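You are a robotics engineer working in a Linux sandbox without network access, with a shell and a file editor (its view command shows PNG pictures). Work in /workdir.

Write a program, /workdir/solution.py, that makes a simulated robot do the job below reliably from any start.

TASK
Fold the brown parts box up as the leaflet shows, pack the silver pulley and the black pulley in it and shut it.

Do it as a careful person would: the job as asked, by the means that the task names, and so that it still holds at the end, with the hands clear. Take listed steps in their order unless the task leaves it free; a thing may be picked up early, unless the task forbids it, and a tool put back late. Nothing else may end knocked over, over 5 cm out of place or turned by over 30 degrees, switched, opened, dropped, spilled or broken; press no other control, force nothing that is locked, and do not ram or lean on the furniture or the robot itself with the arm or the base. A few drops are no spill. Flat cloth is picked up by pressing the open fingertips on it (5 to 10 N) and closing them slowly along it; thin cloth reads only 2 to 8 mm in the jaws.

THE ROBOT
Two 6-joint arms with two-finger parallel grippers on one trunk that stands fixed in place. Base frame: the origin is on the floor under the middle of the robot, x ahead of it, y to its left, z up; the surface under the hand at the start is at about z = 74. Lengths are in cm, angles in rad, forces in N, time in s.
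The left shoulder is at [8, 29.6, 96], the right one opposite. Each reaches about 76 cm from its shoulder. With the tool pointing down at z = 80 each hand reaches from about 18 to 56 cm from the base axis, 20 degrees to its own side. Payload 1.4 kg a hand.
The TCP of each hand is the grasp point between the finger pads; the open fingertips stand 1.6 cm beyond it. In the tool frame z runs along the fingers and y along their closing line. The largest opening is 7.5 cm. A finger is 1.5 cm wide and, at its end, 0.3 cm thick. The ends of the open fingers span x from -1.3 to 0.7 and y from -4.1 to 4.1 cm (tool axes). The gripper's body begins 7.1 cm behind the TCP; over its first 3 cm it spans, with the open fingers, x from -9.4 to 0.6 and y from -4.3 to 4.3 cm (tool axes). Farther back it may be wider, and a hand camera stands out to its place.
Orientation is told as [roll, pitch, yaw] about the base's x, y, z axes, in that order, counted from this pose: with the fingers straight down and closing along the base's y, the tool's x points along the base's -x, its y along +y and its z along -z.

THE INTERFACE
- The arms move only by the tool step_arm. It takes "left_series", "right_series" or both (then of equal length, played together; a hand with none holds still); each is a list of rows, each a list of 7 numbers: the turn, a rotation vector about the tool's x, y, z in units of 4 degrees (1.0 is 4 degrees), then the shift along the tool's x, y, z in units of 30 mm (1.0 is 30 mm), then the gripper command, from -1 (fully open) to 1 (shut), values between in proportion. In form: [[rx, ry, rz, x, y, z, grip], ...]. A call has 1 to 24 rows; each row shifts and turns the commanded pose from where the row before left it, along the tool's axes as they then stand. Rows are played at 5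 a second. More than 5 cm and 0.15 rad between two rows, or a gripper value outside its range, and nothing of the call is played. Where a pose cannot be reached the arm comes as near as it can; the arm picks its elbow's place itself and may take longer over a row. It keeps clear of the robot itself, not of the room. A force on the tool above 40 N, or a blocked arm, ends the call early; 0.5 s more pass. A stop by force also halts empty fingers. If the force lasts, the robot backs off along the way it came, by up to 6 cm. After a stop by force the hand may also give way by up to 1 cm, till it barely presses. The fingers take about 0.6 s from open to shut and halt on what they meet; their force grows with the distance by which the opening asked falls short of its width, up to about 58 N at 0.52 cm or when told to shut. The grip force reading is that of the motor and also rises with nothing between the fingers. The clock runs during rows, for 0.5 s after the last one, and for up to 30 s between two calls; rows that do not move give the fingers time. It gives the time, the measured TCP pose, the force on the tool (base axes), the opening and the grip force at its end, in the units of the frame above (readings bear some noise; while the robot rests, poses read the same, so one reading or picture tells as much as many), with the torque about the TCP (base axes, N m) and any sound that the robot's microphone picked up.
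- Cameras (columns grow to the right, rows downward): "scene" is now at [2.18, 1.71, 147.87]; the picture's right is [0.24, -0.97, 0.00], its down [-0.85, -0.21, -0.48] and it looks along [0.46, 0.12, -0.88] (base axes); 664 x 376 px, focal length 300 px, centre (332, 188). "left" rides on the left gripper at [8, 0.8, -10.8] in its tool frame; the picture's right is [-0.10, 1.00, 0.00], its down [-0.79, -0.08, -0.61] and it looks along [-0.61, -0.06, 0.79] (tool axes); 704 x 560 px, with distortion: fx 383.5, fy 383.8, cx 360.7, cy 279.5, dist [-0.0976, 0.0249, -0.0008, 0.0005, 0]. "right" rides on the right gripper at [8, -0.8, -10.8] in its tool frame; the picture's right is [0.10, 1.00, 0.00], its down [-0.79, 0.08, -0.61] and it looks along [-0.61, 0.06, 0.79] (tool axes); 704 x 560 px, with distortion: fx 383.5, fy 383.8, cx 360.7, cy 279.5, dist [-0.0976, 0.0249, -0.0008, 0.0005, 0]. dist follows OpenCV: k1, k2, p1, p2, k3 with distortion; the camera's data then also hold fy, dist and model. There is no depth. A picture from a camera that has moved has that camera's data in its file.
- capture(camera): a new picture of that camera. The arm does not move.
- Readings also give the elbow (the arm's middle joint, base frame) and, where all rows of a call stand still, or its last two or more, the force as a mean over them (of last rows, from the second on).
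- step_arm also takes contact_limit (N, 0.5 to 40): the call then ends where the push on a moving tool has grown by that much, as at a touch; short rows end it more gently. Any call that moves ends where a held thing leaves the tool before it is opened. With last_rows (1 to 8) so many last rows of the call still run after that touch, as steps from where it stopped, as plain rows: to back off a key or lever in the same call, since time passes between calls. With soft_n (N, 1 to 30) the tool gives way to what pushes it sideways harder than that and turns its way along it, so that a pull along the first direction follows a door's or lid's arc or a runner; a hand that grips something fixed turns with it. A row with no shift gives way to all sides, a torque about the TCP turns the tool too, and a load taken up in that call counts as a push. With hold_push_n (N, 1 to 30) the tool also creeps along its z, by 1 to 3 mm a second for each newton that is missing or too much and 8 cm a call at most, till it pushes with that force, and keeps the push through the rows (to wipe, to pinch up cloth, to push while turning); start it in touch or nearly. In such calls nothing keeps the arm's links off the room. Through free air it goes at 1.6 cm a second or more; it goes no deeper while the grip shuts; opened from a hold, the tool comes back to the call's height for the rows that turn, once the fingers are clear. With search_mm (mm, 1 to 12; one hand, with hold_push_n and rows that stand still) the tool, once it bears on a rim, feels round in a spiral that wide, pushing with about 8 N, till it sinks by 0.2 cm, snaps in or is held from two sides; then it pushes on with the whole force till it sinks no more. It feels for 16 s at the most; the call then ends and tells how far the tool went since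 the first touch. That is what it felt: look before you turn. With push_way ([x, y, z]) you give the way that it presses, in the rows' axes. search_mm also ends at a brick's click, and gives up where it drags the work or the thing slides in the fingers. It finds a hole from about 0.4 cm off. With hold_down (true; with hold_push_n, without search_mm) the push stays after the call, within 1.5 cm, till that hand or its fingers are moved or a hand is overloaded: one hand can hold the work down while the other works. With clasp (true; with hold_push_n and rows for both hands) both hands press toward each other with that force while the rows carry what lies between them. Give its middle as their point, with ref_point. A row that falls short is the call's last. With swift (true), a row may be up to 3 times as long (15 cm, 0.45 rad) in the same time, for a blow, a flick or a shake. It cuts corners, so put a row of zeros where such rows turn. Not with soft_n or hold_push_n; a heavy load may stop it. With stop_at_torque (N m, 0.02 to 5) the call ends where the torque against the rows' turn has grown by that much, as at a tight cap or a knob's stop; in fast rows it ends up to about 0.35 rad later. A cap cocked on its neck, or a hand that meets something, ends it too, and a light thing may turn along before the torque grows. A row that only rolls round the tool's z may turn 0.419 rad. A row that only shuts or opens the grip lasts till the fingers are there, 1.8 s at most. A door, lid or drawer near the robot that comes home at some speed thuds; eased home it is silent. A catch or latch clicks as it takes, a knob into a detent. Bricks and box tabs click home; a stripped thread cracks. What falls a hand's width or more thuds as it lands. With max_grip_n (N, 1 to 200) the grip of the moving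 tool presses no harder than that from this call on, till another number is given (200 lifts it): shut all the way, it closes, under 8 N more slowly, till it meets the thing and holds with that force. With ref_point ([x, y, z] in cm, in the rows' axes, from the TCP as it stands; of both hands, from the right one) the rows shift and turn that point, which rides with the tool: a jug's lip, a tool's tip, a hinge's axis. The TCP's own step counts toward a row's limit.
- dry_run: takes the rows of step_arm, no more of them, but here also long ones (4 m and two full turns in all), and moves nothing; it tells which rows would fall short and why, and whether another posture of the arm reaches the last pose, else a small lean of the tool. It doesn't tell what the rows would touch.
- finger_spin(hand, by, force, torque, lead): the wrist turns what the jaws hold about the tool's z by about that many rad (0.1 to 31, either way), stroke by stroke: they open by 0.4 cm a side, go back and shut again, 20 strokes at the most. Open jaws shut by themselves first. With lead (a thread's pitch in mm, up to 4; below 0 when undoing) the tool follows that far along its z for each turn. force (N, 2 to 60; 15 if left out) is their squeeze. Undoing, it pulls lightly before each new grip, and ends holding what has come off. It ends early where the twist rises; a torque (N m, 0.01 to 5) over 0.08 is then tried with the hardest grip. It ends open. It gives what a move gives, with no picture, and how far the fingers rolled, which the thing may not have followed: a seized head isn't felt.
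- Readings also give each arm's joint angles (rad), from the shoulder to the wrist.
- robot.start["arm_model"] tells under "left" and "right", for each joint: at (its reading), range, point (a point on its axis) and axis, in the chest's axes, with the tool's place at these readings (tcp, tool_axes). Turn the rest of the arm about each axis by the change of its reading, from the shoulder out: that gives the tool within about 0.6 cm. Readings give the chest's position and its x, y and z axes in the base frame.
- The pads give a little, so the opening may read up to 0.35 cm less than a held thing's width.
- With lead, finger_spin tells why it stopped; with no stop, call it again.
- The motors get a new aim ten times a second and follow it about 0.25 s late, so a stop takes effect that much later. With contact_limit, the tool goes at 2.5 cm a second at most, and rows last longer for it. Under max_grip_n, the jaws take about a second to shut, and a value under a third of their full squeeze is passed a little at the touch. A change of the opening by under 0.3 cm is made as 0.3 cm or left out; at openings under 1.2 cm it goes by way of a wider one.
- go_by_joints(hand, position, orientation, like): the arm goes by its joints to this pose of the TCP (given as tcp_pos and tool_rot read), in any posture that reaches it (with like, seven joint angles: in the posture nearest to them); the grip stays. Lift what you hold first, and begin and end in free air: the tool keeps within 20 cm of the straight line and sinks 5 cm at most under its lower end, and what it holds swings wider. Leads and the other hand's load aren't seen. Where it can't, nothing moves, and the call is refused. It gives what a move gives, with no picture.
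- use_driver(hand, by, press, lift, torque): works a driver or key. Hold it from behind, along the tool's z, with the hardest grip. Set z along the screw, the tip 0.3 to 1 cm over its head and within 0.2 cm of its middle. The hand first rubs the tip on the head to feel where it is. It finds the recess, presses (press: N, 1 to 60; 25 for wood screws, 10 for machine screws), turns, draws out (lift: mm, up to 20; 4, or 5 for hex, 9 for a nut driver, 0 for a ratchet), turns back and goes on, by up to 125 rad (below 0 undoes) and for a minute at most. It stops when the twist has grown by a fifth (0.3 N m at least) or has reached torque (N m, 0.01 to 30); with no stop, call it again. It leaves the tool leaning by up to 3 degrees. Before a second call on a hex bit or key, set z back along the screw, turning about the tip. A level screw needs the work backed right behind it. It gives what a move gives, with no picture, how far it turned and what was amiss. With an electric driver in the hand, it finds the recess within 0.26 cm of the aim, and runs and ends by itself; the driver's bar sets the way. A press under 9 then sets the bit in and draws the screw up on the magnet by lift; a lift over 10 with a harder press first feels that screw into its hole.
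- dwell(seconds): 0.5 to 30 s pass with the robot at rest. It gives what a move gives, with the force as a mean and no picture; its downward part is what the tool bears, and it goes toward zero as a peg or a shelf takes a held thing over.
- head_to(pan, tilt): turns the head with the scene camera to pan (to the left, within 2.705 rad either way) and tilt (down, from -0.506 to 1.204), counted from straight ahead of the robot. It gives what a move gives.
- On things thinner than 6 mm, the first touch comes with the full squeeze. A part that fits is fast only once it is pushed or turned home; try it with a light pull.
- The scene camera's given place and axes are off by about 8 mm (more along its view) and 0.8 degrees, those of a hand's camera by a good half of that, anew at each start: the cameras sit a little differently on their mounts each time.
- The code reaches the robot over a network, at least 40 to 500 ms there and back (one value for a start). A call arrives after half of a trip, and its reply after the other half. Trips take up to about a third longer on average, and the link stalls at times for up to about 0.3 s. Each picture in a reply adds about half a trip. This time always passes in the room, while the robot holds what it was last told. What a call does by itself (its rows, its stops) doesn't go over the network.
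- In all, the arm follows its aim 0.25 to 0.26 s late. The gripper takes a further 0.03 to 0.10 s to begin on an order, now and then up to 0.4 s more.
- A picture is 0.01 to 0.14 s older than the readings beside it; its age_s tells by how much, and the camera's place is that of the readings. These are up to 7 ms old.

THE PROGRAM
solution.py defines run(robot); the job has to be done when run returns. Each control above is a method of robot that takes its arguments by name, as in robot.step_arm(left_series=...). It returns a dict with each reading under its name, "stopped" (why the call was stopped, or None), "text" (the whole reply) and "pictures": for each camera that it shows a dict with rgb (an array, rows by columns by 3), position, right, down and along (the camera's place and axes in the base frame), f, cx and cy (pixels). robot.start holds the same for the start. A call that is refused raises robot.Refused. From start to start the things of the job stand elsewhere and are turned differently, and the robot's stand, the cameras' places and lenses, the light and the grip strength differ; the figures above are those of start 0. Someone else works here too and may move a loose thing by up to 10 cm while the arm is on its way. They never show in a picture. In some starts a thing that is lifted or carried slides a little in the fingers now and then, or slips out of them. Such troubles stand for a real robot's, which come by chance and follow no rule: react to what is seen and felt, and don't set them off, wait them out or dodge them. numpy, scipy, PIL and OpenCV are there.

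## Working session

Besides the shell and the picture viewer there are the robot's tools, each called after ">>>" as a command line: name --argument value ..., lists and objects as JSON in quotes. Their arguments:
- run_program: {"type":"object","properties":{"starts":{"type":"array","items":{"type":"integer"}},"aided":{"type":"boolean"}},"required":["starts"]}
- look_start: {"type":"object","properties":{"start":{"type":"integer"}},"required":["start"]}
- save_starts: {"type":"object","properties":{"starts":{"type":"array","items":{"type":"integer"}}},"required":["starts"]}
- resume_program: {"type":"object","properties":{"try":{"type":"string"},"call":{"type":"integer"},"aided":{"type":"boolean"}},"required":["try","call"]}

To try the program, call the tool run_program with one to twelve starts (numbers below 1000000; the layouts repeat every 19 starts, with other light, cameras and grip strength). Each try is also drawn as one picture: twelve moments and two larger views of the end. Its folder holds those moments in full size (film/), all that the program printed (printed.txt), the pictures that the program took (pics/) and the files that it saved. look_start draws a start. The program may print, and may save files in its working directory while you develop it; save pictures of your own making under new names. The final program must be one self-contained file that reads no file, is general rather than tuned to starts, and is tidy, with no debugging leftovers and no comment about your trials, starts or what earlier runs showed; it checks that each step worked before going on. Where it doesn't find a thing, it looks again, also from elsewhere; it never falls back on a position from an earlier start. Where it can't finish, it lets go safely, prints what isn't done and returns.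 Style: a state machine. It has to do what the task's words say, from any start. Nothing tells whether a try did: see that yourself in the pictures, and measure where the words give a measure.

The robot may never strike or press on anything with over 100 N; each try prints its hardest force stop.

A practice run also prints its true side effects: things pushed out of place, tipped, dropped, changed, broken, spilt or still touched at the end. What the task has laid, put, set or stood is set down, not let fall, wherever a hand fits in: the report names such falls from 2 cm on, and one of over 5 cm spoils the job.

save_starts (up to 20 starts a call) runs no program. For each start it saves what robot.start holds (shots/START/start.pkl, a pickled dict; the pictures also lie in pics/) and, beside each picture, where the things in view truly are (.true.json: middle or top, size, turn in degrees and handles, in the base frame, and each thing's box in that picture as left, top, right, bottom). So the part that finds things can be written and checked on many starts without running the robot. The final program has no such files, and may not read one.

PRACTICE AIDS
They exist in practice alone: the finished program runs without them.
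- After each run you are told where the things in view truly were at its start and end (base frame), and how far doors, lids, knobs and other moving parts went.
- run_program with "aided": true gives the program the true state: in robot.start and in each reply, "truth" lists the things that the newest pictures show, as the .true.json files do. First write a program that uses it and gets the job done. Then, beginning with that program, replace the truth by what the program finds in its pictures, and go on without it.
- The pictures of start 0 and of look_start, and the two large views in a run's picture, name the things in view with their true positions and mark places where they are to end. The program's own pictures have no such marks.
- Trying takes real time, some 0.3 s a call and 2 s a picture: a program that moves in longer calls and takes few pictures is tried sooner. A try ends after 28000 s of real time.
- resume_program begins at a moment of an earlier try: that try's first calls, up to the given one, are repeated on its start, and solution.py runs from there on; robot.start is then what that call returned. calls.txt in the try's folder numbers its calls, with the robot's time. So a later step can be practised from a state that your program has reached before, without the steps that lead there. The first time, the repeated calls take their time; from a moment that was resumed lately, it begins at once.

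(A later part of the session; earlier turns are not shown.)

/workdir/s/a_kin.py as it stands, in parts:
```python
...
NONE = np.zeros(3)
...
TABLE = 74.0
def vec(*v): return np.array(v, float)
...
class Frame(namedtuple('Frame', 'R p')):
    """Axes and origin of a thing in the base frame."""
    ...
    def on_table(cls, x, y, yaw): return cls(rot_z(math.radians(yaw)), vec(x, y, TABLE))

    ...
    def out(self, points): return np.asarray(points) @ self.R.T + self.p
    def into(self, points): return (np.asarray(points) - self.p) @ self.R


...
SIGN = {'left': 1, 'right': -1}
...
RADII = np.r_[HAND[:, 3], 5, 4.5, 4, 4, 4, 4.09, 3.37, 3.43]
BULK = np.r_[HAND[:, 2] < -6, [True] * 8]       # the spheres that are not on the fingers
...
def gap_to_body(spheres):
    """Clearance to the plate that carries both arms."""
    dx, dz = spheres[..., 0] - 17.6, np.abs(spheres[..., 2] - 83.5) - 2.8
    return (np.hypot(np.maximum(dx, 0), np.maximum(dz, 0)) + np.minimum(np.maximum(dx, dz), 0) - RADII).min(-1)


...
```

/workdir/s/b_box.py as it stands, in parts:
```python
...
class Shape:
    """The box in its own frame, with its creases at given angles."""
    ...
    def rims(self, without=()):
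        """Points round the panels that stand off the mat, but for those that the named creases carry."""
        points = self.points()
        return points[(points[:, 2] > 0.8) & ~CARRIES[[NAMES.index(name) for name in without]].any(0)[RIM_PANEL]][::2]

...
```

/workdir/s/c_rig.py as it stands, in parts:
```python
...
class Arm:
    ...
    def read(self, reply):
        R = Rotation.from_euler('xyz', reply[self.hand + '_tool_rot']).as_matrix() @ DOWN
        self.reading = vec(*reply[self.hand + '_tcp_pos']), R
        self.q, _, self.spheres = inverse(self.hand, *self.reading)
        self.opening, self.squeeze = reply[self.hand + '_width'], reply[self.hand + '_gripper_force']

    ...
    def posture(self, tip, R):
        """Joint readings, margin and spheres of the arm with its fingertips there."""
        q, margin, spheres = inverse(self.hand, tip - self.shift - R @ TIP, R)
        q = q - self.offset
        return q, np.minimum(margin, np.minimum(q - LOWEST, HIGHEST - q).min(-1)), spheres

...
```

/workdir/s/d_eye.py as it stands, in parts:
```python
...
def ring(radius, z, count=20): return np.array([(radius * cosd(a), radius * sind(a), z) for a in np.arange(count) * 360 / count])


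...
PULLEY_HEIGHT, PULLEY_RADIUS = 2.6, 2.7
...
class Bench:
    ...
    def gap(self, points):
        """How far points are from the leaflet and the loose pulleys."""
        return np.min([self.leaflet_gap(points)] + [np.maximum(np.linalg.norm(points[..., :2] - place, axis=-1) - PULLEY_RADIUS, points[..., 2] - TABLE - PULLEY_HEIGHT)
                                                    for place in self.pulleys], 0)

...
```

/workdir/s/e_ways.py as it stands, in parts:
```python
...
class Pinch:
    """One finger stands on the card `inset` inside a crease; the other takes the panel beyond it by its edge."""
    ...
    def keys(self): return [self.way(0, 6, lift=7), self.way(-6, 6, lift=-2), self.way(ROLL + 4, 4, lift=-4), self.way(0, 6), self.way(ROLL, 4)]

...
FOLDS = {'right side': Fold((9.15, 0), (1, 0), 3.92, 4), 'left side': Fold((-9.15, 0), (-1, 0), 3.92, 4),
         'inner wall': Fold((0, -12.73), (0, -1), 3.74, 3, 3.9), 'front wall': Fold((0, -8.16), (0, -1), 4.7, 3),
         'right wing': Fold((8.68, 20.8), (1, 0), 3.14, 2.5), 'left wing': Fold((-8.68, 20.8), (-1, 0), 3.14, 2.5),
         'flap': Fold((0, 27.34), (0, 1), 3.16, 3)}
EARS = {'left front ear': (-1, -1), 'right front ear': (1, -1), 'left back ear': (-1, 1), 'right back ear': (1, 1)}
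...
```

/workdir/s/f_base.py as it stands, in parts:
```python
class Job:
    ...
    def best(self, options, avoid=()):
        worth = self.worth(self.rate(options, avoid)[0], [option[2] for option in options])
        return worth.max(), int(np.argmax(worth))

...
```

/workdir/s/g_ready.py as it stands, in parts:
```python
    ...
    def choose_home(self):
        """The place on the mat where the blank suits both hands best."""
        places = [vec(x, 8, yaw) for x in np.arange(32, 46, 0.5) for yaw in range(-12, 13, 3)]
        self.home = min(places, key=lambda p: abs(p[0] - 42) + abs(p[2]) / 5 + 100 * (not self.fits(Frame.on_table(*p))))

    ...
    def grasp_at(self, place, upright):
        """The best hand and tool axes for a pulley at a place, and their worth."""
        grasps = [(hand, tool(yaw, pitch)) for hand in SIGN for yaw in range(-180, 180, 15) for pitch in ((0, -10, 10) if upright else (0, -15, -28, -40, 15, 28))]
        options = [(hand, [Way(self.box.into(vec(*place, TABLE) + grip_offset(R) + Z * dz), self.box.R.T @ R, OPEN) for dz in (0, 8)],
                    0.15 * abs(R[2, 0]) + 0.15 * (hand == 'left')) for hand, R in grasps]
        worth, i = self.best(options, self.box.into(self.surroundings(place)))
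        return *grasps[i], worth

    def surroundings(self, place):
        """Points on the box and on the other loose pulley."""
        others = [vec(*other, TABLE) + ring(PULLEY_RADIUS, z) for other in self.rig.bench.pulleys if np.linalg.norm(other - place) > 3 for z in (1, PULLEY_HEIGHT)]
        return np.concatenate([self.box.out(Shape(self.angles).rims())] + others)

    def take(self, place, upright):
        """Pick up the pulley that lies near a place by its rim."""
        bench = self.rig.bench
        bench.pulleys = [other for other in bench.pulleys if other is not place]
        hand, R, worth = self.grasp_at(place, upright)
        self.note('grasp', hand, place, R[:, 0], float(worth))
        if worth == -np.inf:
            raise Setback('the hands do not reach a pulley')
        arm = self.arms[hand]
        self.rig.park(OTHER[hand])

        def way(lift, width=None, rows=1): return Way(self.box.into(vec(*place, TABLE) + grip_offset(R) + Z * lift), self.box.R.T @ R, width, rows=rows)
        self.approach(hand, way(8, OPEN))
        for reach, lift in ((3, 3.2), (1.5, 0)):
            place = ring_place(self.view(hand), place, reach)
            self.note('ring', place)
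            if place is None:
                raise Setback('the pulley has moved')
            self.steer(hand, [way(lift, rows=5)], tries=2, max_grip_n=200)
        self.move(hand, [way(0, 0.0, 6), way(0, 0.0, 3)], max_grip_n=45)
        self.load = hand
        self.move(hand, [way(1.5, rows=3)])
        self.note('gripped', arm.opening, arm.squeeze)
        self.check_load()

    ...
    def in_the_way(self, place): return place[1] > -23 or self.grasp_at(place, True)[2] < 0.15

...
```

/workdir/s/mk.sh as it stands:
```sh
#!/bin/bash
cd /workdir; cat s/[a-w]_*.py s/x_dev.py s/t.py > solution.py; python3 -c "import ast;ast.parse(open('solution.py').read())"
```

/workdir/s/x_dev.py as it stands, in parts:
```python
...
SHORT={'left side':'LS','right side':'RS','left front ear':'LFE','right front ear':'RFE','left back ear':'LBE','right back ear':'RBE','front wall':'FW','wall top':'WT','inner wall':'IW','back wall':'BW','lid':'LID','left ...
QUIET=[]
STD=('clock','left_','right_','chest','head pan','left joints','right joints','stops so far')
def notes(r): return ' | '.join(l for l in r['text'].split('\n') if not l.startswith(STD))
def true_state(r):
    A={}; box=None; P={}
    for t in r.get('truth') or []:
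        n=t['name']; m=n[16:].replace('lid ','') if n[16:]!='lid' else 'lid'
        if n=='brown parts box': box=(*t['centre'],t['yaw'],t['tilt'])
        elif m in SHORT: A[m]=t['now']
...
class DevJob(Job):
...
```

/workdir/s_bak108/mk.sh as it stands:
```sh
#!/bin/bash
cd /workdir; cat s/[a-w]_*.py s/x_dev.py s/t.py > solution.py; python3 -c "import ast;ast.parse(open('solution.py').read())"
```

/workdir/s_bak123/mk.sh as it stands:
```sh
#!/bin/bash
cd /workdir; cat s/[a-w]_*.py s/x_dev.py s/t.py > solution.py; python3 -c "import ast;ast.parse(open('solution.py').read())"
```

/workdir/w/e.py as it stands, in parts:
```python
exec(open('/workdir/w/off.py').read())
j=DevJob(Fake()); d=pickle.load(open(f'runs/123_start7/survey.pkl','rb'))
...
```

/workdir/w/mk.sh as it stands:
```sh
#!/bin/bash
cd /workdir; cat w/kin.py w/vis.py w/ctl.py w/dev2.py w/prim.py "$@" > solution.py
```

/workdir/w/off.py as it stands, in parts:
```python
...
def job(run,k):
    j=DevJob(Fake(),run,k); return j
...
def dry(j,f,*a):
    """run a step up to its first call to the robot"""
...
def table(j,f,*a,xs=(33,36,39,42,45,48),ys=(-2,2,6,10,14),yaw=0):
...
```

>>> run_program --starts '[6,7,1,9]' --aided true

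```text
start 6: the program ran to its end; ended at 582 s after 280 calls; force stops 0; side effects: none; picture: runs/124_start6/film.png
truly, at the start (base frame, cm): brown parts box middle [34.8, 3.3, 74.1], turned -19.0 degrees; silver pulley middle [51.8, -10.0, 75.3], turned 134.0 degrees; brown parts box inside top [34.9, 3.5, 74.3], turned -19.0 degrees; black pulley middle [29.3, -18.9, 75.3], turned 109.0 degrees; brown parts box left back ear middle [27.6, 16.4, 74.1], turned to 0.0 degrees (shut 90.0, open 0.0); brown parts box back wall middle [38.1, 12.9, 74.1], turned to -0.0 degrees (shut 90.0, open 0.0); brown parts box left side middle [24.3, 6.9, 74.1], turned to 0.0 degrees (shut 90.0, open 0.0); brown parts box left lid wing middle [31.7, 25.5, 74.1], turned to 0.0 degrees (shut 90.0, open 0.0); brown parts box lid middle [41.2, 22.0, 74.1], turned to 0.0 degrees (shut 90.0, open 0.0); brown parts box inner wall middle [30.1, -10.5, 74.1], turned to 0.0 degrees (shut 90.0, open 0.0); brown parts box right back ear middle [48.6, 9.3, 74.1], turned to 0.0 degrees (shut 90.0, open 0.0); brown parts box left front ear middle [21.0, -2.8, 74.1], turned to 0.0 degrees (shut 90.0, open 0.0); brown parts box wall top middle [30.8, -8.4, 74.1], turned to 0.0 degrees (shut 90.0, open 0.0); brown parts box front wall middle [31.6, -6.3, 74.1], turned to -0.0 degrees (shut 90.0, open 0.0); brown parts box right side middle [45.3, -0.3, 74.1], turned to 0.0 degrees (shut 90.0, open 0.0); brown parts box right lid wing middle [50.9, 19.0, 74.1], turned to 0.0 degrees (shut 90.0, open 0.0)
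truly, at the end (base frame, cm): brown parts box middle [34.8, 3.3, 74.1], turned -19.0 degrees; silver pulley middle [51.8, -10.0, 75.3], turned 134.0 degrees; brown parts box inside top [34.9, 3.5, 74.3], turned -19.0 degrees; black pulley middle [30.2, -27.1, 75.3], turned 107.0 degrees; brown parts box inner wall middle [30.1, -10.5, 74.1], turned to 0.0 degrees (shut 90.0, open 0.0); brown parts box wall top middle [30.8, -8.4, 74.1], turned to 0.0 degrees (shut 90.0, open 0.0); brown parts box right front ear middle [42.0, -9.9, 74.1], turned to 0.0 degrees (shut 90.0, open 0.0); brown parts box front wall middle [31.6, -6.3, 74.1], turned to -0.0 degrees (shut 90.0, open 0.0); brown parts box left front ear middle [21.0, -2.8, 74.1], turned to 0.0 degrees (shut 90.0, open 0.0); brown parts box right side middle [45.3, -0.3, 74.1], turned to 0.0 degrees (shut 90.0, open 0.0); brown parts box left lid wing middle [31.7, 25.5, 74.1], turned to 0.0 degrees (shut 90.0, open 0.0); brown parts box lid flap middle [44.2, 30.7, 74.1], turned to 0.0 degrees (shut 90.0, open 0.0); brown parts box left side middle [24.3, 6.9, 74.1], turned to 0.0 degrees (shut 90.0, open 0.0); brown parts box lid middle [41.2, 22.0, 74.1], turned to 0.0 degrees (shut 90.0, open 0.0); brown parts box left back ear middle [27.6, 16.4, 74.1], turned to 0.0 degrees (shut 90.0, open 0.0); brown parts box back wall middle [38.1, 12.9, 74.1], turned to -0.0 degrees (shut 90.0, open 0.0)
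truly, parts that move: brown parts box left back ear turns from 90 (shut) to 0 (open) degrees: 0 at the start, 0 to 0 on the way, 0 at the end; brown parts box back wall turns from 90 (shut) to 0 (open) degrees: -0 at the start, -0 to -0 on the way, -0 at the end; brown parts box left side turns from 90 (shut) to 0 (open) degrees: 0 at the start, 0 to 0 on the way, 0 at the end; brown parts box left lid wing turns from 90 (shut) to 0 (open) degrees: 0 at the start, 0 to 0 on the way, 0 at the end; brown parts box lid turns from 90 (shut) to 0 (open) degrees: 0 at the start, 0 to 0 on the way, 0 at the end; brown parts box inner wall turns from 90 (shut) to 0 (open) degrees: 0 at the start, 0 to 0 on the way, 0 at the end; brown parts box right back ear turns from 90 (shut) to 0 (open) degrees: 0 at the start, 0 to 0 on the way, 0 at the end; brown parts box left front ear turns from 90 (shut) to 0 (open) degrees: 0 at the start, 0 to 0 on the way, 0 at the end
: the pulley has moved
MARK 120 setback t=261  B(34.8,3.3,74.1,-19.0,0)
124 pulleys [array([51.5, -8.5]), array([ 25.5, -30. ])] 
124 grasp right [ 25.5 -30. ] [-0.26  0.97  0.  ] 0.2 
126 ring [ 25.45 -30.75] 
129 ring [ 25.5 -30.7] 
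132 gripped 4.94 38.8 
132 put 0.21 [  5.66 -30.39   0.6 ] 
140 pulleys [array([51.5, -8.5]), array([ 30. , -25.5])] 
140 grasp right [ 30.  -25.5] [0.26 0.97 0.  ] 0.22 
142 ring [ 29.75 -26.1 ] 
145 ring [ 29.7  -26.15] 
148 gripped 4.91 38.5 
148 put 0.22 [  5.66 -30.39   0.6 ] 
155 pulleys [array([51.5, -8.5]), array([ 29.5, -25.5])] 
155 grasp right [ 29.5 -25.5] [0.26 0.97 0.  ] 0.22 
157 ring [ 29.5  -26.15] 
160 ring [ 29.5  -26.15] 
163 gripped 4.91 38.5 
163 put 0.22 [  5.66 -30.39   0.6 ] 
171 pulleys [array([ 29.5, -25.5]), array([51.5, -8.5])] 
171 grasp right [ 29.5 -25.5] [0.26 0.97 0.  ] 0.22 
173 ring [ 29.5 -26.2] 
176 ring [ 29.5 -26.1] 
179 gripped 4.94 38.8 
179 put 0.22 [  5.66 -30.39   0.6 ] 
186 pulleys [array([51.5, -8.5]), array([ 29.5, -26. ])] 
186 grasp right [ 29.5 -26. ] [0.26 0.97 0.  ] 0.22 
188 ring [ 29.4 -26.4] 
191 ring [ 29.4 -26.3] 
195 gripped 4.94 38.7 
195 put 0.22 [  5.66 -30.39   0.6 ] 
clear the pulleys away: the pulleys are still in the way
MARK 200 setback t=421  B(34.8,3.3,74.1,-19.0,0)
204 pulleys [array([51.5, -8.5]), array([ 29.5, -25.5])] 
204 grasp right [ 29.5 -25.5] [0.26 0.97 0.  ] 0.22 
206 ring [ 29.55 -26.25] 
209 ring [ 29.6 -26.1] 
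213 gripped 4.94 38.8 
213 put 0.22 [  5.66 -30.39   0.6 ] 
220 pulleys [array([51.5, -8.5]), array([ 30., -26.])] 
220 grasp right [ 30. -26.] [0.26 0.97 0.  ] 0.22 
222 ring [ 29.6  -26.25] 
225 ring [ 29.45 -26.3 ] 
228 gripped 4.94 39.3 
228 put 0.22 [  5.66 -30.39   0.6 ] 
236 pulleys [array([51.5, -8.5]), array([ 29.5, -25.5])] 
236 grasp right [ 29.5 -25.5] [0.26 0.97 0.  ] 0.22 
238 ring [ 29.5  -26.25] 
241 ring [ 29.55 -26.2 ] 
244 gripped 4.94 38.7 
244 put 0.22 [  5.66 -30.39   0.6 ] 
251 pulleys [array([51.5, -8.5]), array([ 29.5, -25.5])] 
251 grasp right [ 29.5 -25.5] [0.26 0.97 0.  ] 0.22 
253 ring [ 29.5  -26.05] 
256 ring [ 29.45 -26.1 ] 
260 gripped 4.94 39.3 
260 put 0.22 [  5.66 -30.39   0.6 ] 
267 pulleys [array([51.5, -8.5]), array([ 30. , -25.5])] 
267 grasp right [ 30.  -25.5] [0.26 0.97 0.  ] 0.22 
269 ring [ 29.65 -26.05] 
272 ring [ 29.75 -26.1 ] 
275 gripped 4.94 39.0 
275 put 0.22 [  5.66 -30.39   0.6 ] 
clear the pulleys away: the pulleys are still in the way
MARK 280 setback t=582  B(34.8,3.3,74.1,-19.0,0)

start 7: the program ran to its end; ended at 477 s after 237 calls; force stops 0; side effects: none; picture: runs/124_start7/film.png
truly, at the start (base frame, cm): brown parts box middle [42.1, 16.7, 74.1], turned 5.0 degrees; silver pulley middle [63.1, -7.9, 75.3], turned -171.0 degrees; brown parts box inside top [42.1, 16.8, 74.3], turned 5.0 degrees; black pulley middle [42.4, -9.2, 75.3], turned -85.0 degrees; brown parts box left back ear middle [30.3, 25.7, 74.1], turned to 0.0 degrees (shut 90.0, open 0.0); brown parts box left side middle [31.1, 15.7, 74.1], turned to 0.0 degrees (shut 90.0, open 0.0); brown parts box back wall middle [41.3, 26.8, 74.1], turned to -0.0 degrees (shut 90.0, open 0.0); brown parts box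 left lid wing middle [30.3, 35.7, 74.1], turned to 0.0 degrees (shut 90.0, open 0.0); brown parts box lid middle [40.5, 36.3, 74.1], turned to 0.0 degrees (shut 90.0, open 0.0); brown parts box left front ear middle [32.0, 5.5, 74.1], turned to 0.0 degrees (shut 90.0, open 0.0); brown parts box front wall middle [43.0, 6.6, 74.1], turned to -0.0 degrees (shut 90.0, open 0.0); brown parts box right back ear middle [52.3, 27.6, 74.1], turned to 0.0 degrees (shut 90.0, open 0.0); brown parts box wall top middle [43.2, 4.3, 74.1], turned to 0.0 degrees (shut 90.0, open 0.0); brown parts box right side middle [53.2, 17.6, 74.1], turned to 0.0 degrees (shut 90.0, open 0.0); brown parts box inner wall middle [43.4, 2.1, 74.1], turned to 0.0 degrees (shut 90.0, open 0.0); brown parts box right lid wing middle [50.6, 37.4, 74.1], turned to 0.0 degrees (shut 90.0, open 0.0)
truly, at the end (base frame, cm): brown parts box middle [42.1, 16.7, 74.1], turned 5.0 degrees; silver pulley middle [63.1, -7.9, 75.3], turned -171.0 degrees; brown parts box inside top [42.1, 16.8, 74.3], turned 5.0 degrees; black pulley middle [39.5, -16.3, 75.3], turned -81.0 degrees; brown parts box inner wall middle [43.4, 2.1, 74.1], turned to 0.0 degrees (shut 90.0, open 0.0); brown parts box left lid wing middle [30.3, 35.7, 74.1], turned to 0.0 degrees (shut 90.0, open 0.0); brown parts box lid flap middle [39.7, 45.5, 74.1], turned to 0.0 degrees (shut 90.0, open 0.0); brown parts box wall top middle [43.2, 4.3, 74.1], turned to 0.0 degrees (shut 90.0, open 0.0); brown parts box lid middle [40.5, 36.3, 74.1], turned to 0.0 degrees (shut 90.0, open 0.0); brown parts box left front ear middle [32.0, 5.5, 74.1], turned to 0.0 degrees (shut 90.0, open 0.0); brown parts box left back ear middle [30.3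, 25.7, 74.1], turned to 0.0 degrees (shut 90.0, open 0.0); brown parts box front wall middle [43.0, 6.6, 74.1], turned to -0.0 degrees (shut 90.0, open 0.0); brown parts box back wall middle [41.3, 26.8, 74.1], turned to -0.0 degrees (shut 90.0, open 0.0); brown parts box right lid wing middle [50.6, 37.4, 74.1], turned to 0.0 degrees (shut 90.0, open 0.0); brown parts box right front ear middle [54.1, 7.4, 74.1], turned to 0.0 degrees (shut 90.0, open 0.0); brown parts box left side middle [31.1, 15.7, 74.1], turned to 0.0 degrees (shut 90.0, open 0.0)
truly, parts that move: brown parts box left back ear turns from 90 (shut) to 0 (open) degrees: 0 at the start, 0 to 0 on the way, 0 at the end; brown parts box left side turns from 90 (shut) to 0 (open) degrees: 0 at the start, 0 to 0 on the way, 0 at the end; brown parts box back wall turns from 90 (shut) to 0 (open) degrees: -0 at the start, -0 to -0 on the way, -0 at the end; brown parts box left lid wing turns from 90 (shut) to 0 (open) degrees: 0 at the start, 0 to 0 on the way, 0 at the end; brown parts box lid turns from 90 (shut) to 0 (open) degrees: 0 at the start, 0 to 0 on the way, 0 at the end; brown parts box left front ear turns from 90 (shut) to 0 (open) degrees: 0 at the start, 0 to 0 on the way, 0 at the end; brown parts box front wall turns from 90 (shut) to 0 (open) degrees: -0 at the start, -0 to -0 on the way, -0 at the end; brown parts box right back ear turns from 90 (shut) to 0 (open) degrees: 0 at the start, 0 to 0 on the way, 0 at the end
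0.] 0.22 
71 ring [ 35.85 -26.05] 
74 ring [ 35.7  -26.05] 
78 gripped 4.92 40.8 
78 put 0.22 [ -9.57 -41.05   0.6 ] 
85 pulleys [array([63., -9.]), array([ 36. , -25.5])] 
85 grasp right [ 36.  -25.5] [-0.  1.  0.] 0.22 
87 ring [ 35.85 -26.2 ] 
90 ring [ 35.8 -26.3] 
93 gripped 4.92 40.0 
93 put 0.22 [ -9.57 -41.05   0.6 ] 
101 pulleys [array([63., -9.]), array([ 36.5, -26. ])] 
101 grasp right [ 36.5 -26. ] [-0.  1.  0.] 0.22 
103 ring [ 35.95 -26.15] 
105 ring [ 35.9 -26.2] 
109 gripped 4.92 40.8 
109 put 0.22 [ -9.57 -41.05   0.6 ] 
116 pulleys [array([63., -9.]), array([ 36., -26.])] 
116 grasp right [ 36. -26.] [-0.  1.  0.] 0.22 
118 ring [ 35.75 -26.45] 
121 ring [ 35.65 -26.4 ] 
124 gripped 4.92 39.7 
124 put 0.22 [ -9.57 -41.05   0.6 ] 
clear the pulleys away: the pulleys are still in the way
MARK 130 setback t=276  B(42.1,16.7,74.1,5.0,0)
134 pulleys [array([63., -9.]), array([ 36., -26.])] 
134 grasp right [ 36. -26.] [-0.  1.  0.] 0.22 
136 ring [ 35.8  -26.25] 
139 ring [ 35.75 -26.2 ] 
143 gripped 4.92 39.9 
143 put 0.22 [ -9.57 -41.04   0.6 ] 
151 pulleys [array([63., -9.]), array([ 36. , -25.5])] 
151 grasp right [ 36.  -25.5] [-0.  1.  0.] 0.22 
153 ring [ 35.7 -26.2] 
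156 ring [ 35.65 -26.2 ] 
160 gripped 4.92 39.7 
160 put 0.22 [ -9.57 -41.04   0.6 ] 
167 pulleys [array([63., -9.]), array([ 36. , -25.5])] 
167 grasp right [ 36.  -25.5] [-0.  1.  0.] 0.22 
169 ring [ 35.9 -26.2] 
172 ring [ 35.85 -26.3 ] 
176 gripped 4.92 39.8 
176 put 0.22 [ -9.57 -41.04   0.6 ] 
183 pulleys [array([63., -9.]), array([ 36. , -25.5])] 
183 grasp right [ 36.  -25.5] [-0.  1.  0.] 0.22 
185 ring [ 35.75 -26.05] 
188 ring [ 35.75 -26.2 ] 
191 gripped 4.92 40.5 
191 put 0.22 [ -9.57 -41.04   0.6 ] 
199 pulleys [array([63., -9.]), array([ 36. , -25.5])] 
199 grasp right [ 36.  -25.5] [-0.  1.  0.] 0.22 
201 ring [ 35.65 -26.1 ] 
204 ring [ 35.7 -26.2] 
207 gripped 4.92 40.4 
207 put 0.22 [ -9.57 -41.04   0.6 ] 
clear the pulleys away: the pulleys are still in the way
MARK 213 setback t=432  B(42.1,16.7,74.1,5.0,0)
217 pulleys [array([63., -9.]), array([ 36. , -25.5])] 
217 grasp right [ 36.  -25.5] [-0.  1.  0.] 0.22 
219 ring [ 35.9 -26. ] 
222 ring [ 35.6 -26.1] 
225 gripped 4.92 40.4 
225 put 0.22 [ -9.56 -41.05   0.6 ] 
232 pulleys [array([63., -9.]), array([ 36.5, -25.5])] 
232 grasp right [ 36.5 -25.5] [-0.  1.  0.] 0.22 
234 ring [ 35.8 -26.3] 
237 ring None 
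clear the pulleys away: the pulley has moved
MARK 237 setback t=477  B(42.1,16.7,74.1,5.0,0)

start 1: the program ran to its end; ended at 393 s after 197 calls; force stops 0; side effects: none; picture: runs/124_start1/film.png
truly, at the start (base frame, cm): brown parts box middle [31.8, 11.0, 74.1], turned 36.0 degrees; silver pulley middle [39.4, -11.3, 75.3], turned 12.0 degrees; brown parts box inside top [31.7, 11.2, 74.3], turned 36.0 degrees; black pulley middle [25.5, -6.8, 75.3], turned -107.0 degrees; brown parts box right back ear middle [34.9, 25.7, 74.1], turned to 0.0 degrees (shut 90.0, open 0.0); brown parts box right side middle [40.8, 17.5, 74.1], turned to 0.0 degrees (shut 90.0, open 0.0); brown parts box back wall middle [25.8, 19.3, 74.1], turned to -0.0 degrees (shut 90.0, open 0.0); brown parts box right lid wing middle [28.3, 33.2, 74.1], turned to 0.0 degrees (shut 90.0, open 0.0); brown parts box lid middle [20.2, 27.0, 74.1], turned to -0.0 degrees (shut 90.0, open 0.0); brown parts box right front ear middle [46.8, 9.2, 74.1], turned to 0.0 degrees (shut 90.0, open 0.0); brown parts box front wall middle [37.7, 2.8, 74.1], turned to -0.0 degrees (shut 90.0, open 0.0); brown parts box left side middle [22.8, 4.5, 74.1], turned to 0.0 degrees (shut 90.0, open 0.0); brown parts box wall top middle [39.0, 1.0, 74.1], turned to -0.0 degrees (shut 90.0, open 0.0); leaflet middle [61.4, 19.2, 87.3], turned -91.0 degrees; brown parts box inner wall middle [40.4, -0.8, 74.1], turned to 0.0 degrees (shut 90.0, open 0.0); brown parts box left front ear middle [28.8, -3.8, 74.1], turned to 0.0 degrees (shut 90.0, open 0.0)
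truly, at the end (base frame, cm): brown parts box middle [31.8, 11.0, 74.1], turned 36.0 degrees; silver pulley middle [28.4, -26.2, 75.3], turned 12.0 degrees; brown parts box inside top [31.7, 11.2, 74.3], turned 36.0 degrees; black pulley middle [25.5, -6.8, 75.3], turned -107.0 degrees; brown parts box left front ear middle [28.8, -3.8, 74.1], turned to 0.0 degrees (shut 90.0, open 0.0); brown parts box inner wall middle [40.4, -0.8, 74.1], turned to 0.0 degrees (shut 90.0, open 0.0); brown parts box right lid wing middle [28.3, 33.2, 74.1], turned to 0.0 degrees (shut 90.0, open 0.0); brown parts box wall top middle [39.0, 1.0, 74.1], turned to -0.0 degrees (shut 90.0, open 0.0); brown parts box front wall middle [37.7, 2.8, 74.1], turned to -0.0 degrees (shut 90.0, open 0.0); brown parts box left side middle [22.8, 4.5, 74.1], turned to 0.0 degrees (shut 90.0, open 0.0); brown parts box lid flap middle [14.9, 34.5, 74.1], turned to 0.0 degrees (shut 90.0, open 0.0); brown parts box right back ear middle [34.9, 25.7, 74.1], turned to 0.0 degrees (shut 90.0, open 0.0); brown parts box lid middle [20.2, 27.0, 74.1], turned to -0.0 degrees (shut 90.0, open 0.0); brown parts box back wall middle [25.8, 19.3, 74.1], turned to -0.0 degrees (shut 90.0, open 0.0); brown parts box right side middle [40.8, 17.5, 74.1], turned to 0.0 degrees (shut 90.0, open 0.0); brown parts box left lid wing middle [11.8, 21.3, 74.1], turned to 0.0 degrees (shut 90.0, open 0.0)
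truly, parts that move: brown parts box right back ear turns from 90 (shut) to 0 (open) degrees: 0 at the start, 0 to 0 on the way, 0 at the end; brown parts box right side turns from 90 (shut) to 0 (open) degrees: 0 at the start, 0 to 0 on the way, 0 at the end; brown parts box back wall turns from 90 (shut) to 0 (open) degrees: -0 at the start, -0 to -0 on the way, -0 at the end; brown parts box right lid wing turns from 90 (shut) to 0 (open) degrees: 0 at the start, 0 to 0 on the way, 0 at the end; brown parts box lid turns from 90 (shut) to 0 (open) degrees: -0 at the start, -0 to -0 on the way, -0 at the end; brown parts box right front ear turns from 90 (shut) to 0 (open) degrees: 0 at the start, 0 to 0 on the way, 0 at the end; brown parts box front wall turns from 90 (shut) to 0 (open) degrees: -0 at the start, -0 to -0 on the way, -0 at the end; brown parts box left side turns from 90 (shut) to 0 (open) degrees: 0 at the start, 0 to 0 on the way, 0 at the end
ys [array([ 41., -11.]), array([27. , -6.5])] 
52 grasp right [ 41. -11.] [-0.26  0.97  0.  ] 0.22 
54 ring [ 40.65 -11.25] 
57 ring [ 40.55 -11.2 ] 
60 gripped 5.33 40.6 
60 put 0.22 [-24.67 -28.11   0.6 ] 
68 pulleys [array([ 30.5, -26. ]), array([27. , -6.5])] 
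68 grasp right [ 30.5 -26. ] [-0.  1.  0.] 0.22 
70 ring [ 29.85 -26.3 ] 
73 ring None 
clear the pulleys away: the pulley has moved
MARK 73 setback t=163  B(31.8,11.0,74.1,36.0,0)
77 pulleys [array([ 35. , -24.5]), array([27. , -6.5])] 
77 grasp right [ 35.  -24.5] [-0.  1.  0.] 0.22 
79 ring [ 34.85 -24.8 ] 
82 ring [ 34.8  -24.85] 
85 gripped 5.32 41.7 
85 put 0.22 [-24.66 -28.13   0.6 ] 
93 pulleys [array([ 30., -26.]), array([27. , -6.5])] 
93 grasp right [ 30. -26.] [-0.  1.  0.] 0.22 
95 ring [ 29.75 -26.4 ] 
98 ring [ 29.7  -26.35] 
101 gripped 5.33 41.2 
101 put 0.22 [-24.66 -28.13   0.6 ] 
108 pulleys [array([ 30., -26.]), array([27. , -6.5])] 
108 grasp right [ 30. -26.] [-0.  1.  0.] 0.22 
110 ring [ 29.75 -26.25] 
113 ring [ 29.7 -26.2] 
116 gripped 5.33 40.4 
116 put 0.22 [-24.66 -28.13   0.6 ] 
123 pulleys [array([ 30.5, -26. ]), array([27. , -6.5])] 
123 grasp right [ 30.5 -26. ] [-0.  1.  0.] 0.22 
125 ring [ 30.   -26.35] 
128 ring [ 30.05 -26.3 ] 
131 gripped 5.32 40.4 
131 put 0.22 [-24.66 -28.13   0.6 ] 
138 pulleys [array([ 30.5, -26. ]), array([27. , -6.5])] 
138 grasp right [ 30.5 -26. ] [-0.  1.  0.] 0.22 
140 ring [ 29.85 -26.25] 
143 ring [ 29.8 -26.2] 
146 gripped 5.32 41.4 
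146 put 0.22 [-24.66 -28.13   0.6 ] 
clear the pulleys away: the pulleys are still in the way
MARK 151 setback t=308  B(31.8,11.0,74.1,36.0,0)
155 pulleys [array([ 30., -26.]), array([27. , -6.5])] 
155 grasp right [ 30. -26.] [-0.  1.  0.] 0.22 
157 ring [ 29.7 -26.5] 
160 ring [ 29.6  -26.45] 
163 gripped 5.31 40.8 
163 put 0.22 [-24.66 -28.13   0.6 ] 
170 pulleys [array([ 30.5, -26. ]), array([27. , -6.5])] 
170 grasp right [ 30.5 -26. ] [-0.  1.  0.] 0.22 
172 ring [ 30.05 -26.3 ] 
175 ring [ 29.95 -26.35] 
178 gripped 5.32 35.5 
178 put 0.22 [-24.66 -28.13   0.6 ] 
185 pulleys [array([ 30., -26.]), array([27. , -6.5])] 
185 grasp right [ 30. -26.] [-0.  1.  0.] 0.22 
187 ring [ 29.7 -26.3] 
190 ring [ 29.6  -26.35] 
193 gripped 5.31 40.6 
193 put 0.22 [-24.66 -28.13   0.6 ] 
   NOTE 194 stopped in row 4 (right hand): the held thing left the tool; the commanded pose is now the measured one
clear the pulleys away: the pulley is not in the fingers
MARK 197 setback t=393  B(31.8,11.0,74.1,36.0,0)

start 9: the program ran to its end; ended at 575 s after 286 calls; force stops 0; side effects: none; picture: runs/124_start9/film.png
truly, at the start (base frame, cm): brown parts box middle [41.4, 28.2, 74.1], turned -21.0 degrees; silver pulley middle [54.1, -6.5, 75.3], turned -109.0 degrees; brown parts box inside top [41.4, 28.4, 74.3], turned -21.0 degrees; black pulley middle [30.1, -6.8, 75.3], turned 94.0 degrees; brown parts box left side middle [31.0, 32.1, 74.1], turned to 0.0 degrees (shut 90.0, open 0.0); brown parts box left front ear middle [27.4, 22.5, 74.1], turned to 0.0 degrees (shut 90.0, open 0.0); brown parts box left back ear middle [34.5, 41.5, 74.1], turned to 0.0 degrees (shut 90.0, open 0.0); brown parts box front wall middle [37.8, 18.7, 74.1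], turned to -0.0 degrees (shut 90.0, open 0.0); brown parts box wall top middle [37.0, 16.6, 74.1], turned to 0.0 degrees (shut 90.0, open 0.0); brown parts box inner wall middle [36.2, 14.5, 74.1], turned to 0.0 degrees (shut 90.0, open 0.0); brown parts box back wall middle [44.9, 37.7, 74.1], turned to -0.0 degrees (shut 90.0, open 0.0); brown parts box left lid wing middle [38.9, 50.5, 74.1], turned to 0.0 degrees (shut 90.0, open 0.0); brown parts box right side middle [51.8, 24.3, 74.1], turned to 0.0 degrees (shut 90.0, open 0.0); brown parts box right front ear middle [48.1, 14.7, 74.1], turned to 0.0 degrees (shut 90.0, open 0.0); brown parts box lid middle [48.3, 46.7, 74.1], turned to 0.0 degrees (shut 90.0, open 0.0); brown parts box right back ear middle [55.3, 33.7, 74.1], turned to 0.0 degrees (shut 90.0, open 0.0)
truly, at the end (base frame, cm): brown parts box middle [41.4, 28.2, 74.1], turned -21.0 degrees; silver pulley middle [54.1, -6.5, 75.3], turned -109.0 degrees; brown parts box inside top [41.4, 28.4, 74.3], turned -21.0 degrees; black pulley middle [30.4, -26.1, 75.3], turned 98.0 degrees; brown parts box left back ear middle [34.5, 41.5, 74.1], turned to 0.0 degrees (shut 90.0, open 0.0); brown parts box left side middle [31.0, 32.1, 74.1], turned to 0.0 degrees (shut 90.0, open 0.0); brown parts box left lid wing middle [38.9, 50.5, 74.1], turned to 0.0 degrees (shut 90.0, open 0.0); brown parts box back wall middle [44.9, 37.7, 74.1], turned to -0.0 degrees (shut 90.0, open 0.0); brown parts box left front ear middle [27.4, 22.5, 74.1], turned to 0.0 degrees (shut 90.0, open 0.0); brown parts box lid middle [48.3, 46.7, 74.1], turned to 0.0 degrees (shut 90.0, open 0.0); brown parts box front wall middle [37.8, 18.7, 74.1], turned to -0.0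 degrees (shut 90.0, open 0.0); brown parts box lid flap middle [51.5, 55.2, 74.1], turned to 0.0 degrees (shut 90.0, open 0.0); brown parts box wall top middle [37.0, 16.6, 74.1], turned to 0.0 degrees (shut 90.0, open 0.0); brown parts box right back ear middle [55.3, 33.7, 74.1], turned to 0.0 degrees (shut 90.0, open 0.0); brown parts box inner wall middle [36.2, 14.5, 74.1], turned to 0.0 degrees (shut 90.0, open 0.0); brown parts box right side middle [51.8, 24.3, 74.1], turned to 0.0 degrees (shut 90.0, open 0.0)
truly, parts that move: brown parts box left side turns from 90 (shut) to 0 (open) degrees: 0 at the start, 0 to 0 on the way, 0 at the end; brown parts box left front ear turns from 90 (shut) to 0 (open) degrees: 0 at the start, 0 to 0 on the way, 0 at the end; brown parts box left back ear turns from 90 (shut) to 0 (open) degrees: 0 at the start, 0 to 0 on the way, 0 at the end; brown parts box front wall turns from 90 (shut) to 0 (open) degrees: -0 at the start, -0 to -0 on the way, -0 at the end; brown parts box wall top turns from 90 (shut) to 0 (open) degrees: 0 at the start, 0 to 0 on the way, 0 at the end; brown parts box inner wall turns from 90 (shut) to 0 (open) degrees: 0 at the start, 0 to 0 on the way, 0 at the end; brown parts box back wall turns from 90 (shut) to 0 (open) degrees: -0 at the start, -0 to -0 on the way, -0 at the end; brown parts box left lid wing turns from 90 (shut) to 0 (open) degrees: 0 at the start, 0 to 0 on the way, 0 at the end
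   0.6 ] 
clear the pulleys away: the pulleys are still in the way
MARK 126 setback t=267  B(41.4,28.2,74.1,-21.0,0)
130 pulleys [array([54., -6.]), array([ 30. , -25.5])] 
130 grasp right [ 30.  -25.5] [-0.  1.  0.] 0.22 
132 ring [ 29.75 -26.25] 
135 ring [ 29.65 -26.4 ] 
138 gripped 4.91 41.5 
138 put 0.22 [  8.64 -55.06   0.6 ] 
146 pulleys [array([54., -6.]), array([ 30.5, -25.5])] 
146 grasp right [ 30.5 -25.5] [-0.  1.  0.] 0.22 
148 ring [ 29.75 -26.05] 
151 ring [ 29.7 -26.1] 
154 gripped 4.91 41.4 
154 put 0.22 [  8.64 -55.06   0.6 ] 
161 pulleys [array([54., -6.]), array([ 30.5, -25.5])] 
161 grasp right [ 30.5 -25.5] [-0.  1.  0.] 0.22 
163 ring [ 29.75 -26.3 ] 
166 ring [ 29.75 -26.3 ] 
169 gripped 4.99 0.1 
169 put 0.22 [  8.64 -55.06   0.6 ] 
177 pulleys [array([54., -6.]), array([ 30.5, -25. ])] 
177 grasp right [ 30.5 -25. ] [-0.  1.  0.] 0.22 
179 ring [ 30.25 -25.9 ] 
182 ring [ 30.15 -26.  ] 
186 gripped 4.91 42.5 
186 put 0.22 [  8.64 -55.06   0.6 ] 
193 pulleys [array([54., -6.]), array([ 30.5, -25.5])] 
193 grasp right [ 30.5 -25.5] [-0.  1.  0.] 0.22 
195 ring [ 30.   -26.15] 
198 ring [ 29.8  -26.25] 
202 gripped 4.91 42.3 
202 put 0.22 [  8.64 -55.06   0.6 ] 
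clear the pulleys away: the pulleys are still in the way
MARK 208 setback t=424  B(41.4,28.2,74.1,-21.0,0)
212 pulleys [array([54., -6.]), array([ 30.5, -25.5])] 
212 grasp right [ 30.5 -25.5] [-0.  1.  0.] 0.22 
214 ring [ 29.75 -26.2 ] 
217 ring [ 29.7 -26.2] 
220 gripped 4.91 40.8 
220 put 0.22 [  8.62 -55.08   0.6 ] 
227 pulleys [array([54., -6.]), array([ 30.5, -25.5])] 
227 grasp right [ 30.5 -25.5] [-0.  1.  0.] 0.22 
229 ring [ 29.85 -26.15] 
232 ring [ 29.75 -26.15] 
235 gripped 4.91 41.8 
235 put 0.22 [  8.62 -55.08   0.6 ] 
242 pulleys [array([54., -6.]), array([ 30. , -25.5])] 
242 grasp right [ 30.  -25.5] [-0.  1.  0.] 0.22 
244 ring [ 29.65 -26.2 ] 
247 ring [ 29.75 -26.2 ] 
250 gripped 4.91 41.5 
250 put 0.22 [  8.62 -55.08   0.6 ] 
257 pulleys [array([54., -6.]), array([ 30.5, -25.5])] 
257 grasp right [ 30.5 -25.5] [-0.  1.  0.] 0.22 
259 ring [ 29.7 -26.1] 
262 ring [ 29.75 -26.15] 
265 gripped 4.91 40.8 
265 put 0.22 [  8.62 -55.08   0.6 ] 
273 pulleys [array([54., -6.]), array([ 30.5, -25.5])] 
273 grasp right [ 30.5 -25.5] [-0.  1.  0.] 0.22 
275 ring [ 30.1 -26.2] 
278 ring [ 30.  -26.2] 
281 gripped 4.91 41.7 
281 put 0.22 [  8.62 -55.08   0.6 ] 
clear the pulleys away: the pulleys are still in the way
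MARK 286 setback t=575  B(41.4,28.2,74.1,-21.0,0)
```

```bash
cd /workdir; python3 - <<'E'
s=open('s/g_ready.py').read()
s=s.replace("""        worth, i = self.best(options, self.box.into(self.surroundings(place)))
        return *grasps[i], worth
""","""        bench, loose = self.rig.bench, self.rig.bench.pulleys
        bench.pulleys = [other for other in loose if other is not place]
        others = [vec(*other, TABLE) + ring(PULLEY_RADIUS, z) for other in bench.pulleys for z in (1, PULLEY_HEIGHT)]
        worth, i = self.best(options, np.concatenate([Shape(self.angles).rims(), *map(self.box.into, others)]))
        bench.pulleys = loose
        return *grasps[i], worth
""")
a=s.index("    def surroundings"); b=s.index("    def take(")
s=s[:a]+s[b:]
open('s/g_ready.py','w').write(s)
s=open('s/x_dev.py').read()
s=s.replace("QUIET=[]\n","QUIET=[]\n_print=print\ndef print(*a,**k):\n    if OFFLINE: _print(*a,**k)\n    else:\n        with open('log.txt','a') as f: _print(*a,file=f,**k)\nOFFLINE='OFFLINE' in globals()\n")
open('s/x_dev.py','w').write(s)
s=open('w/off.py').read()
open('w/off.py','w').write('OFFLINE=1\n'+s)
E
grep -h "sighting" runs/124_start9/printed.txt | cut -c1-90; grep -h "calibrated\|true box\|search\|learn" runs/124_start*/printed.txt | cut -c1-150
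```

```text
9 sighting left 0.83 [ 0.16  0.86 -0.18] [ 4.59  4.54 -4.  ] 
11 sighting left 0.83 [-1.38  0.51 -0.76] [ 1.61 -0.44 -0.07] 
13 sighting left 0.85 [-0.43  0.34  0.  ] [ 0.03  0.32 -0.1 ] 
15 sighting left 0.87 [-0.04  0.07 -0.01] [-0.21  0.19  0.09] 
18 sighting left 0.96 [-0.2  -0.51 -0.24] [-0.64 -0.19 -0.09] 
21 sighting left 0.88 [-0.22  0.   -0.2 ] [-0.36 -0.1   0.14] 
24 sighting left 0.87 [ 0.1  -0.3  -0.05] [ 0.11 -0.06 -0.23] 
26 sighting left 0.83 [-0.16 -0.42 -0.02] [-0.36  0.37  0.04] 
30 sighting right 0.91 [-0.93 -0.13 -0.58] [-0.51  1.93  1.2 ] 
33 sighting right 0.9 [ 0.76 -0.12  0.43] [ 0.08 -0.22 -0.34] 
35 sighting right 0.95 [ 0.92 -0.23 -0.15] [-0.66  0.26 -0.33] 
37 sighting right 0.93 [-0.41 -0.17 -0.26] [-0.05 -0.08  0.2 ] 
40 sighting right 0.95 [ 0.06 -0.01 -0.02] [ 0.2  -0.01  0.2 ] 
42 sighting right 0.84 [-0.03 -0.2  -0.13] [-0.05  0.12 -0.19] 
44 sighting right 0.95 [0.1  0.28 0.24] [ 0.06 -0.02 -0.06] 
46 sighting right 0.92 [-0.09  0.27  0.25] [ 0.14  0.02 -0.01] 
MARK 6 > learn the hands t=8  B(31.8,11.0,74.1,36.0,0)
31 calibrated left 4.7 [-1.37  0.42  0.36 -0.67 -1.62 -0.15] [1.01 0.26 0.43] 5 [0.01 0.   0.02] 
31   true box [ 1.19 -0.57  0.  ] 0.78 
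51 calibrated right 3.43 [ 0.65  0.53  0.93  1.32  0.95 -1.73] [ 2.59 -0.06  0.55] 6 [0. 0. 0.] 
51   true box [ 1.19 -0.57  0.  ] 0.78 
MARK 6 > learn the hands t=10  B(34.8,3.3,74.1,-19.0,0)
30 calibrated left 4.86 [ 0.48  0.11  0.56 -1.29  1.81 -0.1 ] [-0.67  1.26  0.4 ] 6 [0.   0.   0.02] 
30   true box [-0.76  1.07  0.  ] 0.05 
50 calibrated right 3.92 [ 0.54  0.86 -0.85  2.8   2.17  0.38] [0.29 1.09 0.01] 8 [0.   0.   0.01] 
50   true box [-0.76  1.07  0.  ] 0.05 
MARK 6 > learn the hands t=7  B(42.1,16.7,74.1,5.0,0)
28 calibrated left 2.15 [ 0.    0.07  0.12  0.33  0.11 -2.58] [-0.11 -1.02  0.19] 7 [0.   0.   0.01] 
28   true box [-0.23 -0.93  0.  ] 0.32 
52 calibrated right 3.63 [-0.08  0.68  0.96  3.09  0.72 -4.5 ] [ 1.36 -0.86  0.35] 7 [0.01 0.   0.01] 
52   true box [-0.23 -0.93  0.  ] 0.32 
MARK 6 > learn the hands t=6  B(41.4,28.2,74.1,-21.0,0)
28 calibrated left 3.68 [ 0.13 -0.37  0.25 -4.3  -0.28  4.26] [-1.78  0.8   0.29] 8 [0.   0.   0.01] 
28   true box [0.04 0.35 0.  ] -0.35 
49 calibrated right 3.25 [-0.44  0.59  0.28 -2.52  0.82  0.47] [-1.24  0.22  0.64] 8 [0.   0.   0.01] 
49   true box [0.04 0.35 0.  ] -0.35 
```

```bash
cd /workdir; cat > s/t.py <<'E'
def run(robot):
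    DevJob(robot).run()
E
sh s/mk.sh; cat > w/e.py <<'E'
exec(open('/workdir/w/off.py').read())
j=job('124_start9',49); j.rig.bench.pulleys=[vec(30,-26),vec(39,-26)]; j.choose_home(); j.box=Frame.on_table(*j.home)
j.slide_to=lambda g: setattr(j,'box',g)
print([j.in_the_way(p) for p in j.rig.bench.pulleys])
dry(j,'bite','right side'); dry(j,'bite','left side'); j.angles.update({'left side':20,'right side':20})
dry(j,'bear_on','right side',22); dry(j,'bear_on','left side',22); j.angles.update({'left side':80,'right side':80})
for e in EARS: dry(j,'fold_ear',e,150)
E
python3 w/e.py
```

```text
[np.False_, np.False_]
49 relocate the right side -0.13 [42.  8.  0.] -0.13 
49 worth the right side -0.13 
49 pinch right side left [9.15 4.   0.3 ] -12.0 
  0.1s
49 relocate the left side -0.19 [40.  8.  0.] -0.14 
49 relocate the left side -0.13 [40.  8.  0.] -0.13 
49 worth the left side -0.13 
49 pinch left side left [-9.15  2.    0.3 ] -12.0 
  0.2s
49 relocate the right side -0.08 [40.  8.  0.] 0.14 
49 worth the right side 0.15 
49 thumb left [9.15 1.5  0.15] 0.2 [-0.   -0.93  0.37] [-0.   -0.37 -0.93] [-3.   -4.    0.63] 
  1.3s
49 worth the left side 0.17 
49 thumb right [-9.15 -1.5   0.15] 0.1 [ 0.87 -0.46 -0.19] [ 0.    0.37 -0.93] [3.   4.   0.58] 
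  0.7s
49 relocate the left front ear 0.02 [46.  8.  0.] 0.09 
49 worth the left front ear 0.1 
49 ear right left [-4.  14.   0.3] [ 0.3   0.3  -0.91] [-0.52  0.85  0.11] [0.6, -0.3, -0.5, -0.2] 0 0.12 
  3.3s
49 relocate the right front ear -0.01 [36.  8.  0.] 0.14 
49 worth the right front ear 0.15 
49 ear right left [-4.  14.   0.3] [ 0.    0.42 -0.91] [-0.87  0.45  0.21] [0.3, -0.3, -0.6, -0.2] 0 0.07 
  1.7s
49 worth the left back ear 0.07 
49 ear left right [ -4.  -12.    0.3] [ 0.3  -0.3  -0.91] [-0.52 -0.85  0.11] [0.6, -0.3, -0.5, -0.2] 0 0.12 
  0.8s
49 worth the right back ear 0.06 
49 ear left right [ -4.  -12.    0.3] [-0.   -0.42 -0.91] [-0.   -0.91  0.42] [0.7, -0.0, -0.9, -0.7] 0 0.13 
  1.0s
```

```bash
cd /workdir; cat > w/e.py <<'E'
exec(open('/workdir/w/off.py').read())
j=job('124_start9',49); j.rig.bench.pulleys=[vec(30,-26),vec(39,-26)]; j.choose_home(); j.box=Frame.on_table(*j.home)
for name,h,al,fl,pi in (('right side','left',4,0,-12),('right side','left',4,1,-12),('right side','right',-4,0,0),('left side','left',2,0,-12),('left side','left',2,1,-12)):
  p=Pinch(FOLDS[name],h,al,fl,pi); print(name,h,al,fl,pi)
  for w in p.keys():
    q,m,sp=j.arms[h].posture(j.box.out(w.tip),j.box.R@w.R); print('  ',round(float(m),2),'body %.1f table %.1f bench %.1f'%(gap_to_body(sp),(sp[:,2]-RADII-TABLE+1)[BULK].min(),(j.rig.bench.gap(sp)-RADII).min()))
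print(j.rig.bench.leaflet.p)
E
python3 w/e.py
```

```text
right side left 4 0 -12
   -0.1 body 14.8 table 15.5 bench 9.1
   -0.22 body 12.0 table 5.7 bench 4.1
   0.93 body 14.2 table 0.6 bench 8.7
   0.01 body 13.5 table 8.5 bench 6.1
   0.95 body 16.3 table 5.1 bench 10.2
right side left 4 1 -12
   -0.23 body 14.8 table 15.5 bench 9.1
   -0.35 body 12.0 table 5.7 bench 4.1
   -0.13 body 14.7 table 0.6 bench 8.8
   -0.13 body 12.6 table 8.5 bench 6.1
   -0.13 body 16.3 table 5.1 bench 10.2
right side right -4 0 0
   -0.71 body 12.6 table 14.8 bench 8.7
   -0.82 body 9.8 table 5.0 bench 3.8
   -0.23 body 13.7 table -0.0 bench 8.3
   -0.62 body 10.4 table 7.8 bench 5.8
   -0.24 body 16.1 table 4.5 bench 9.7
left side left 2 0 -12
   -0.15 body 11.3 table 15.5 bench 19.4
   -0.19 body 9.2 table 5.7 bench 19.3
   -0.25 body 14.2 table 0.6 bench 9.8
   -0.15 body 10.8 table 8.5 bench 19.4
   -0.18 body 17.4 table 5.1 bench 12.9
left side left 2 1 -12
   0.78 body 11.3 table 15.5 bench 25.1
   0.93 body 9.2 table 5.7 bench 22.2
   -0.05 body 15.3 table 0.6 bench 10.1
   1.03 body 10.8 table 8.5 bench 22.1
   0.02 body 18.0 table 5.1 bench 13.2
[60.75 16.   74.  ]
```

```bash
cd /workdir; cat > w/e.py <<'E'
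exec(open('/workdir/w/off.py').read())
j=job('124_start9',49); j.rig.bench=None
for h in SIGN: j.arms[h].shift=NONE
for n in ('right side','left side'):
  for yaw in (0,15): table(j,'bite',n,xs=(32,34,36,38,40,42,44),ys=(2,8,14),yaw=yaw)
p=Pinch(FOLDS['left side'],'left',2,1,-12); j.box=Frame.on_table(42,8,0)
for w in p.keys(): print(j.arms['left'].posture(j.box.out(w.tip),j.box.R@w.R)[0])
E
python3 w/e.py
```

```text
bite ('right side',) yaw 0
2 [-0.04 -0.04 -0.04 -0.04 -0.04 -0.1  -0.1 ]
8 [-0.04 -0.04 -0.04 -0.04 -0.04 -0.04 -0.04]
14 [-0.04 -0.04 -0.04 -0.04 -0.04 -0.04 -0.04]
bite ('right side',) yaw 15
2 [-0.04 -0.04 -0.04 -0.04 -0.04 -0.04 -0.04]
8 [-0.04 -0.04 -0.04 -0.04 -0.04 -0.04 -0.04]
14 [-0.04 -0.04 -0.04 -0.04 -0.04 -0.04 -0.04]
bite ('left side',) yaw 0
2 [ -inf  -inf -0.04 -0.04 -0.04 -0.1  -0.1 ]
8 [ -inf  -inf -0.04 -0.04 -0.04 -0.06 -0.1 ]
14 [ -inf  -inf -0.04 -0.04 -0.04 -0.04 -0.1 ]
bite ('left side',) yaw 15
2 [ -inf -0.04 -0.04 -0.04 -0.04 -0.04 -0.04]
8 [ -inf -0.04 -0.04 -0.04 -0.04 -0.04 -0.04]
14 [ -inf -0.04 -0.04 -0.04 -0.04 -0.04 -0.04]
[ 0.64  0.36  2.    0.73  1.41 -0.99]
[ 0.68  0.55  2.21  0.25  1.48 -0.96]
[ 0.46  1.25  1.05  1.47  1.09 -1.25]
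[ 0.64  0.53  2.09  0.47  1.41 -0.99]
[ 0.47  1.08  1.2   1.43  1.11 -1.22]
```

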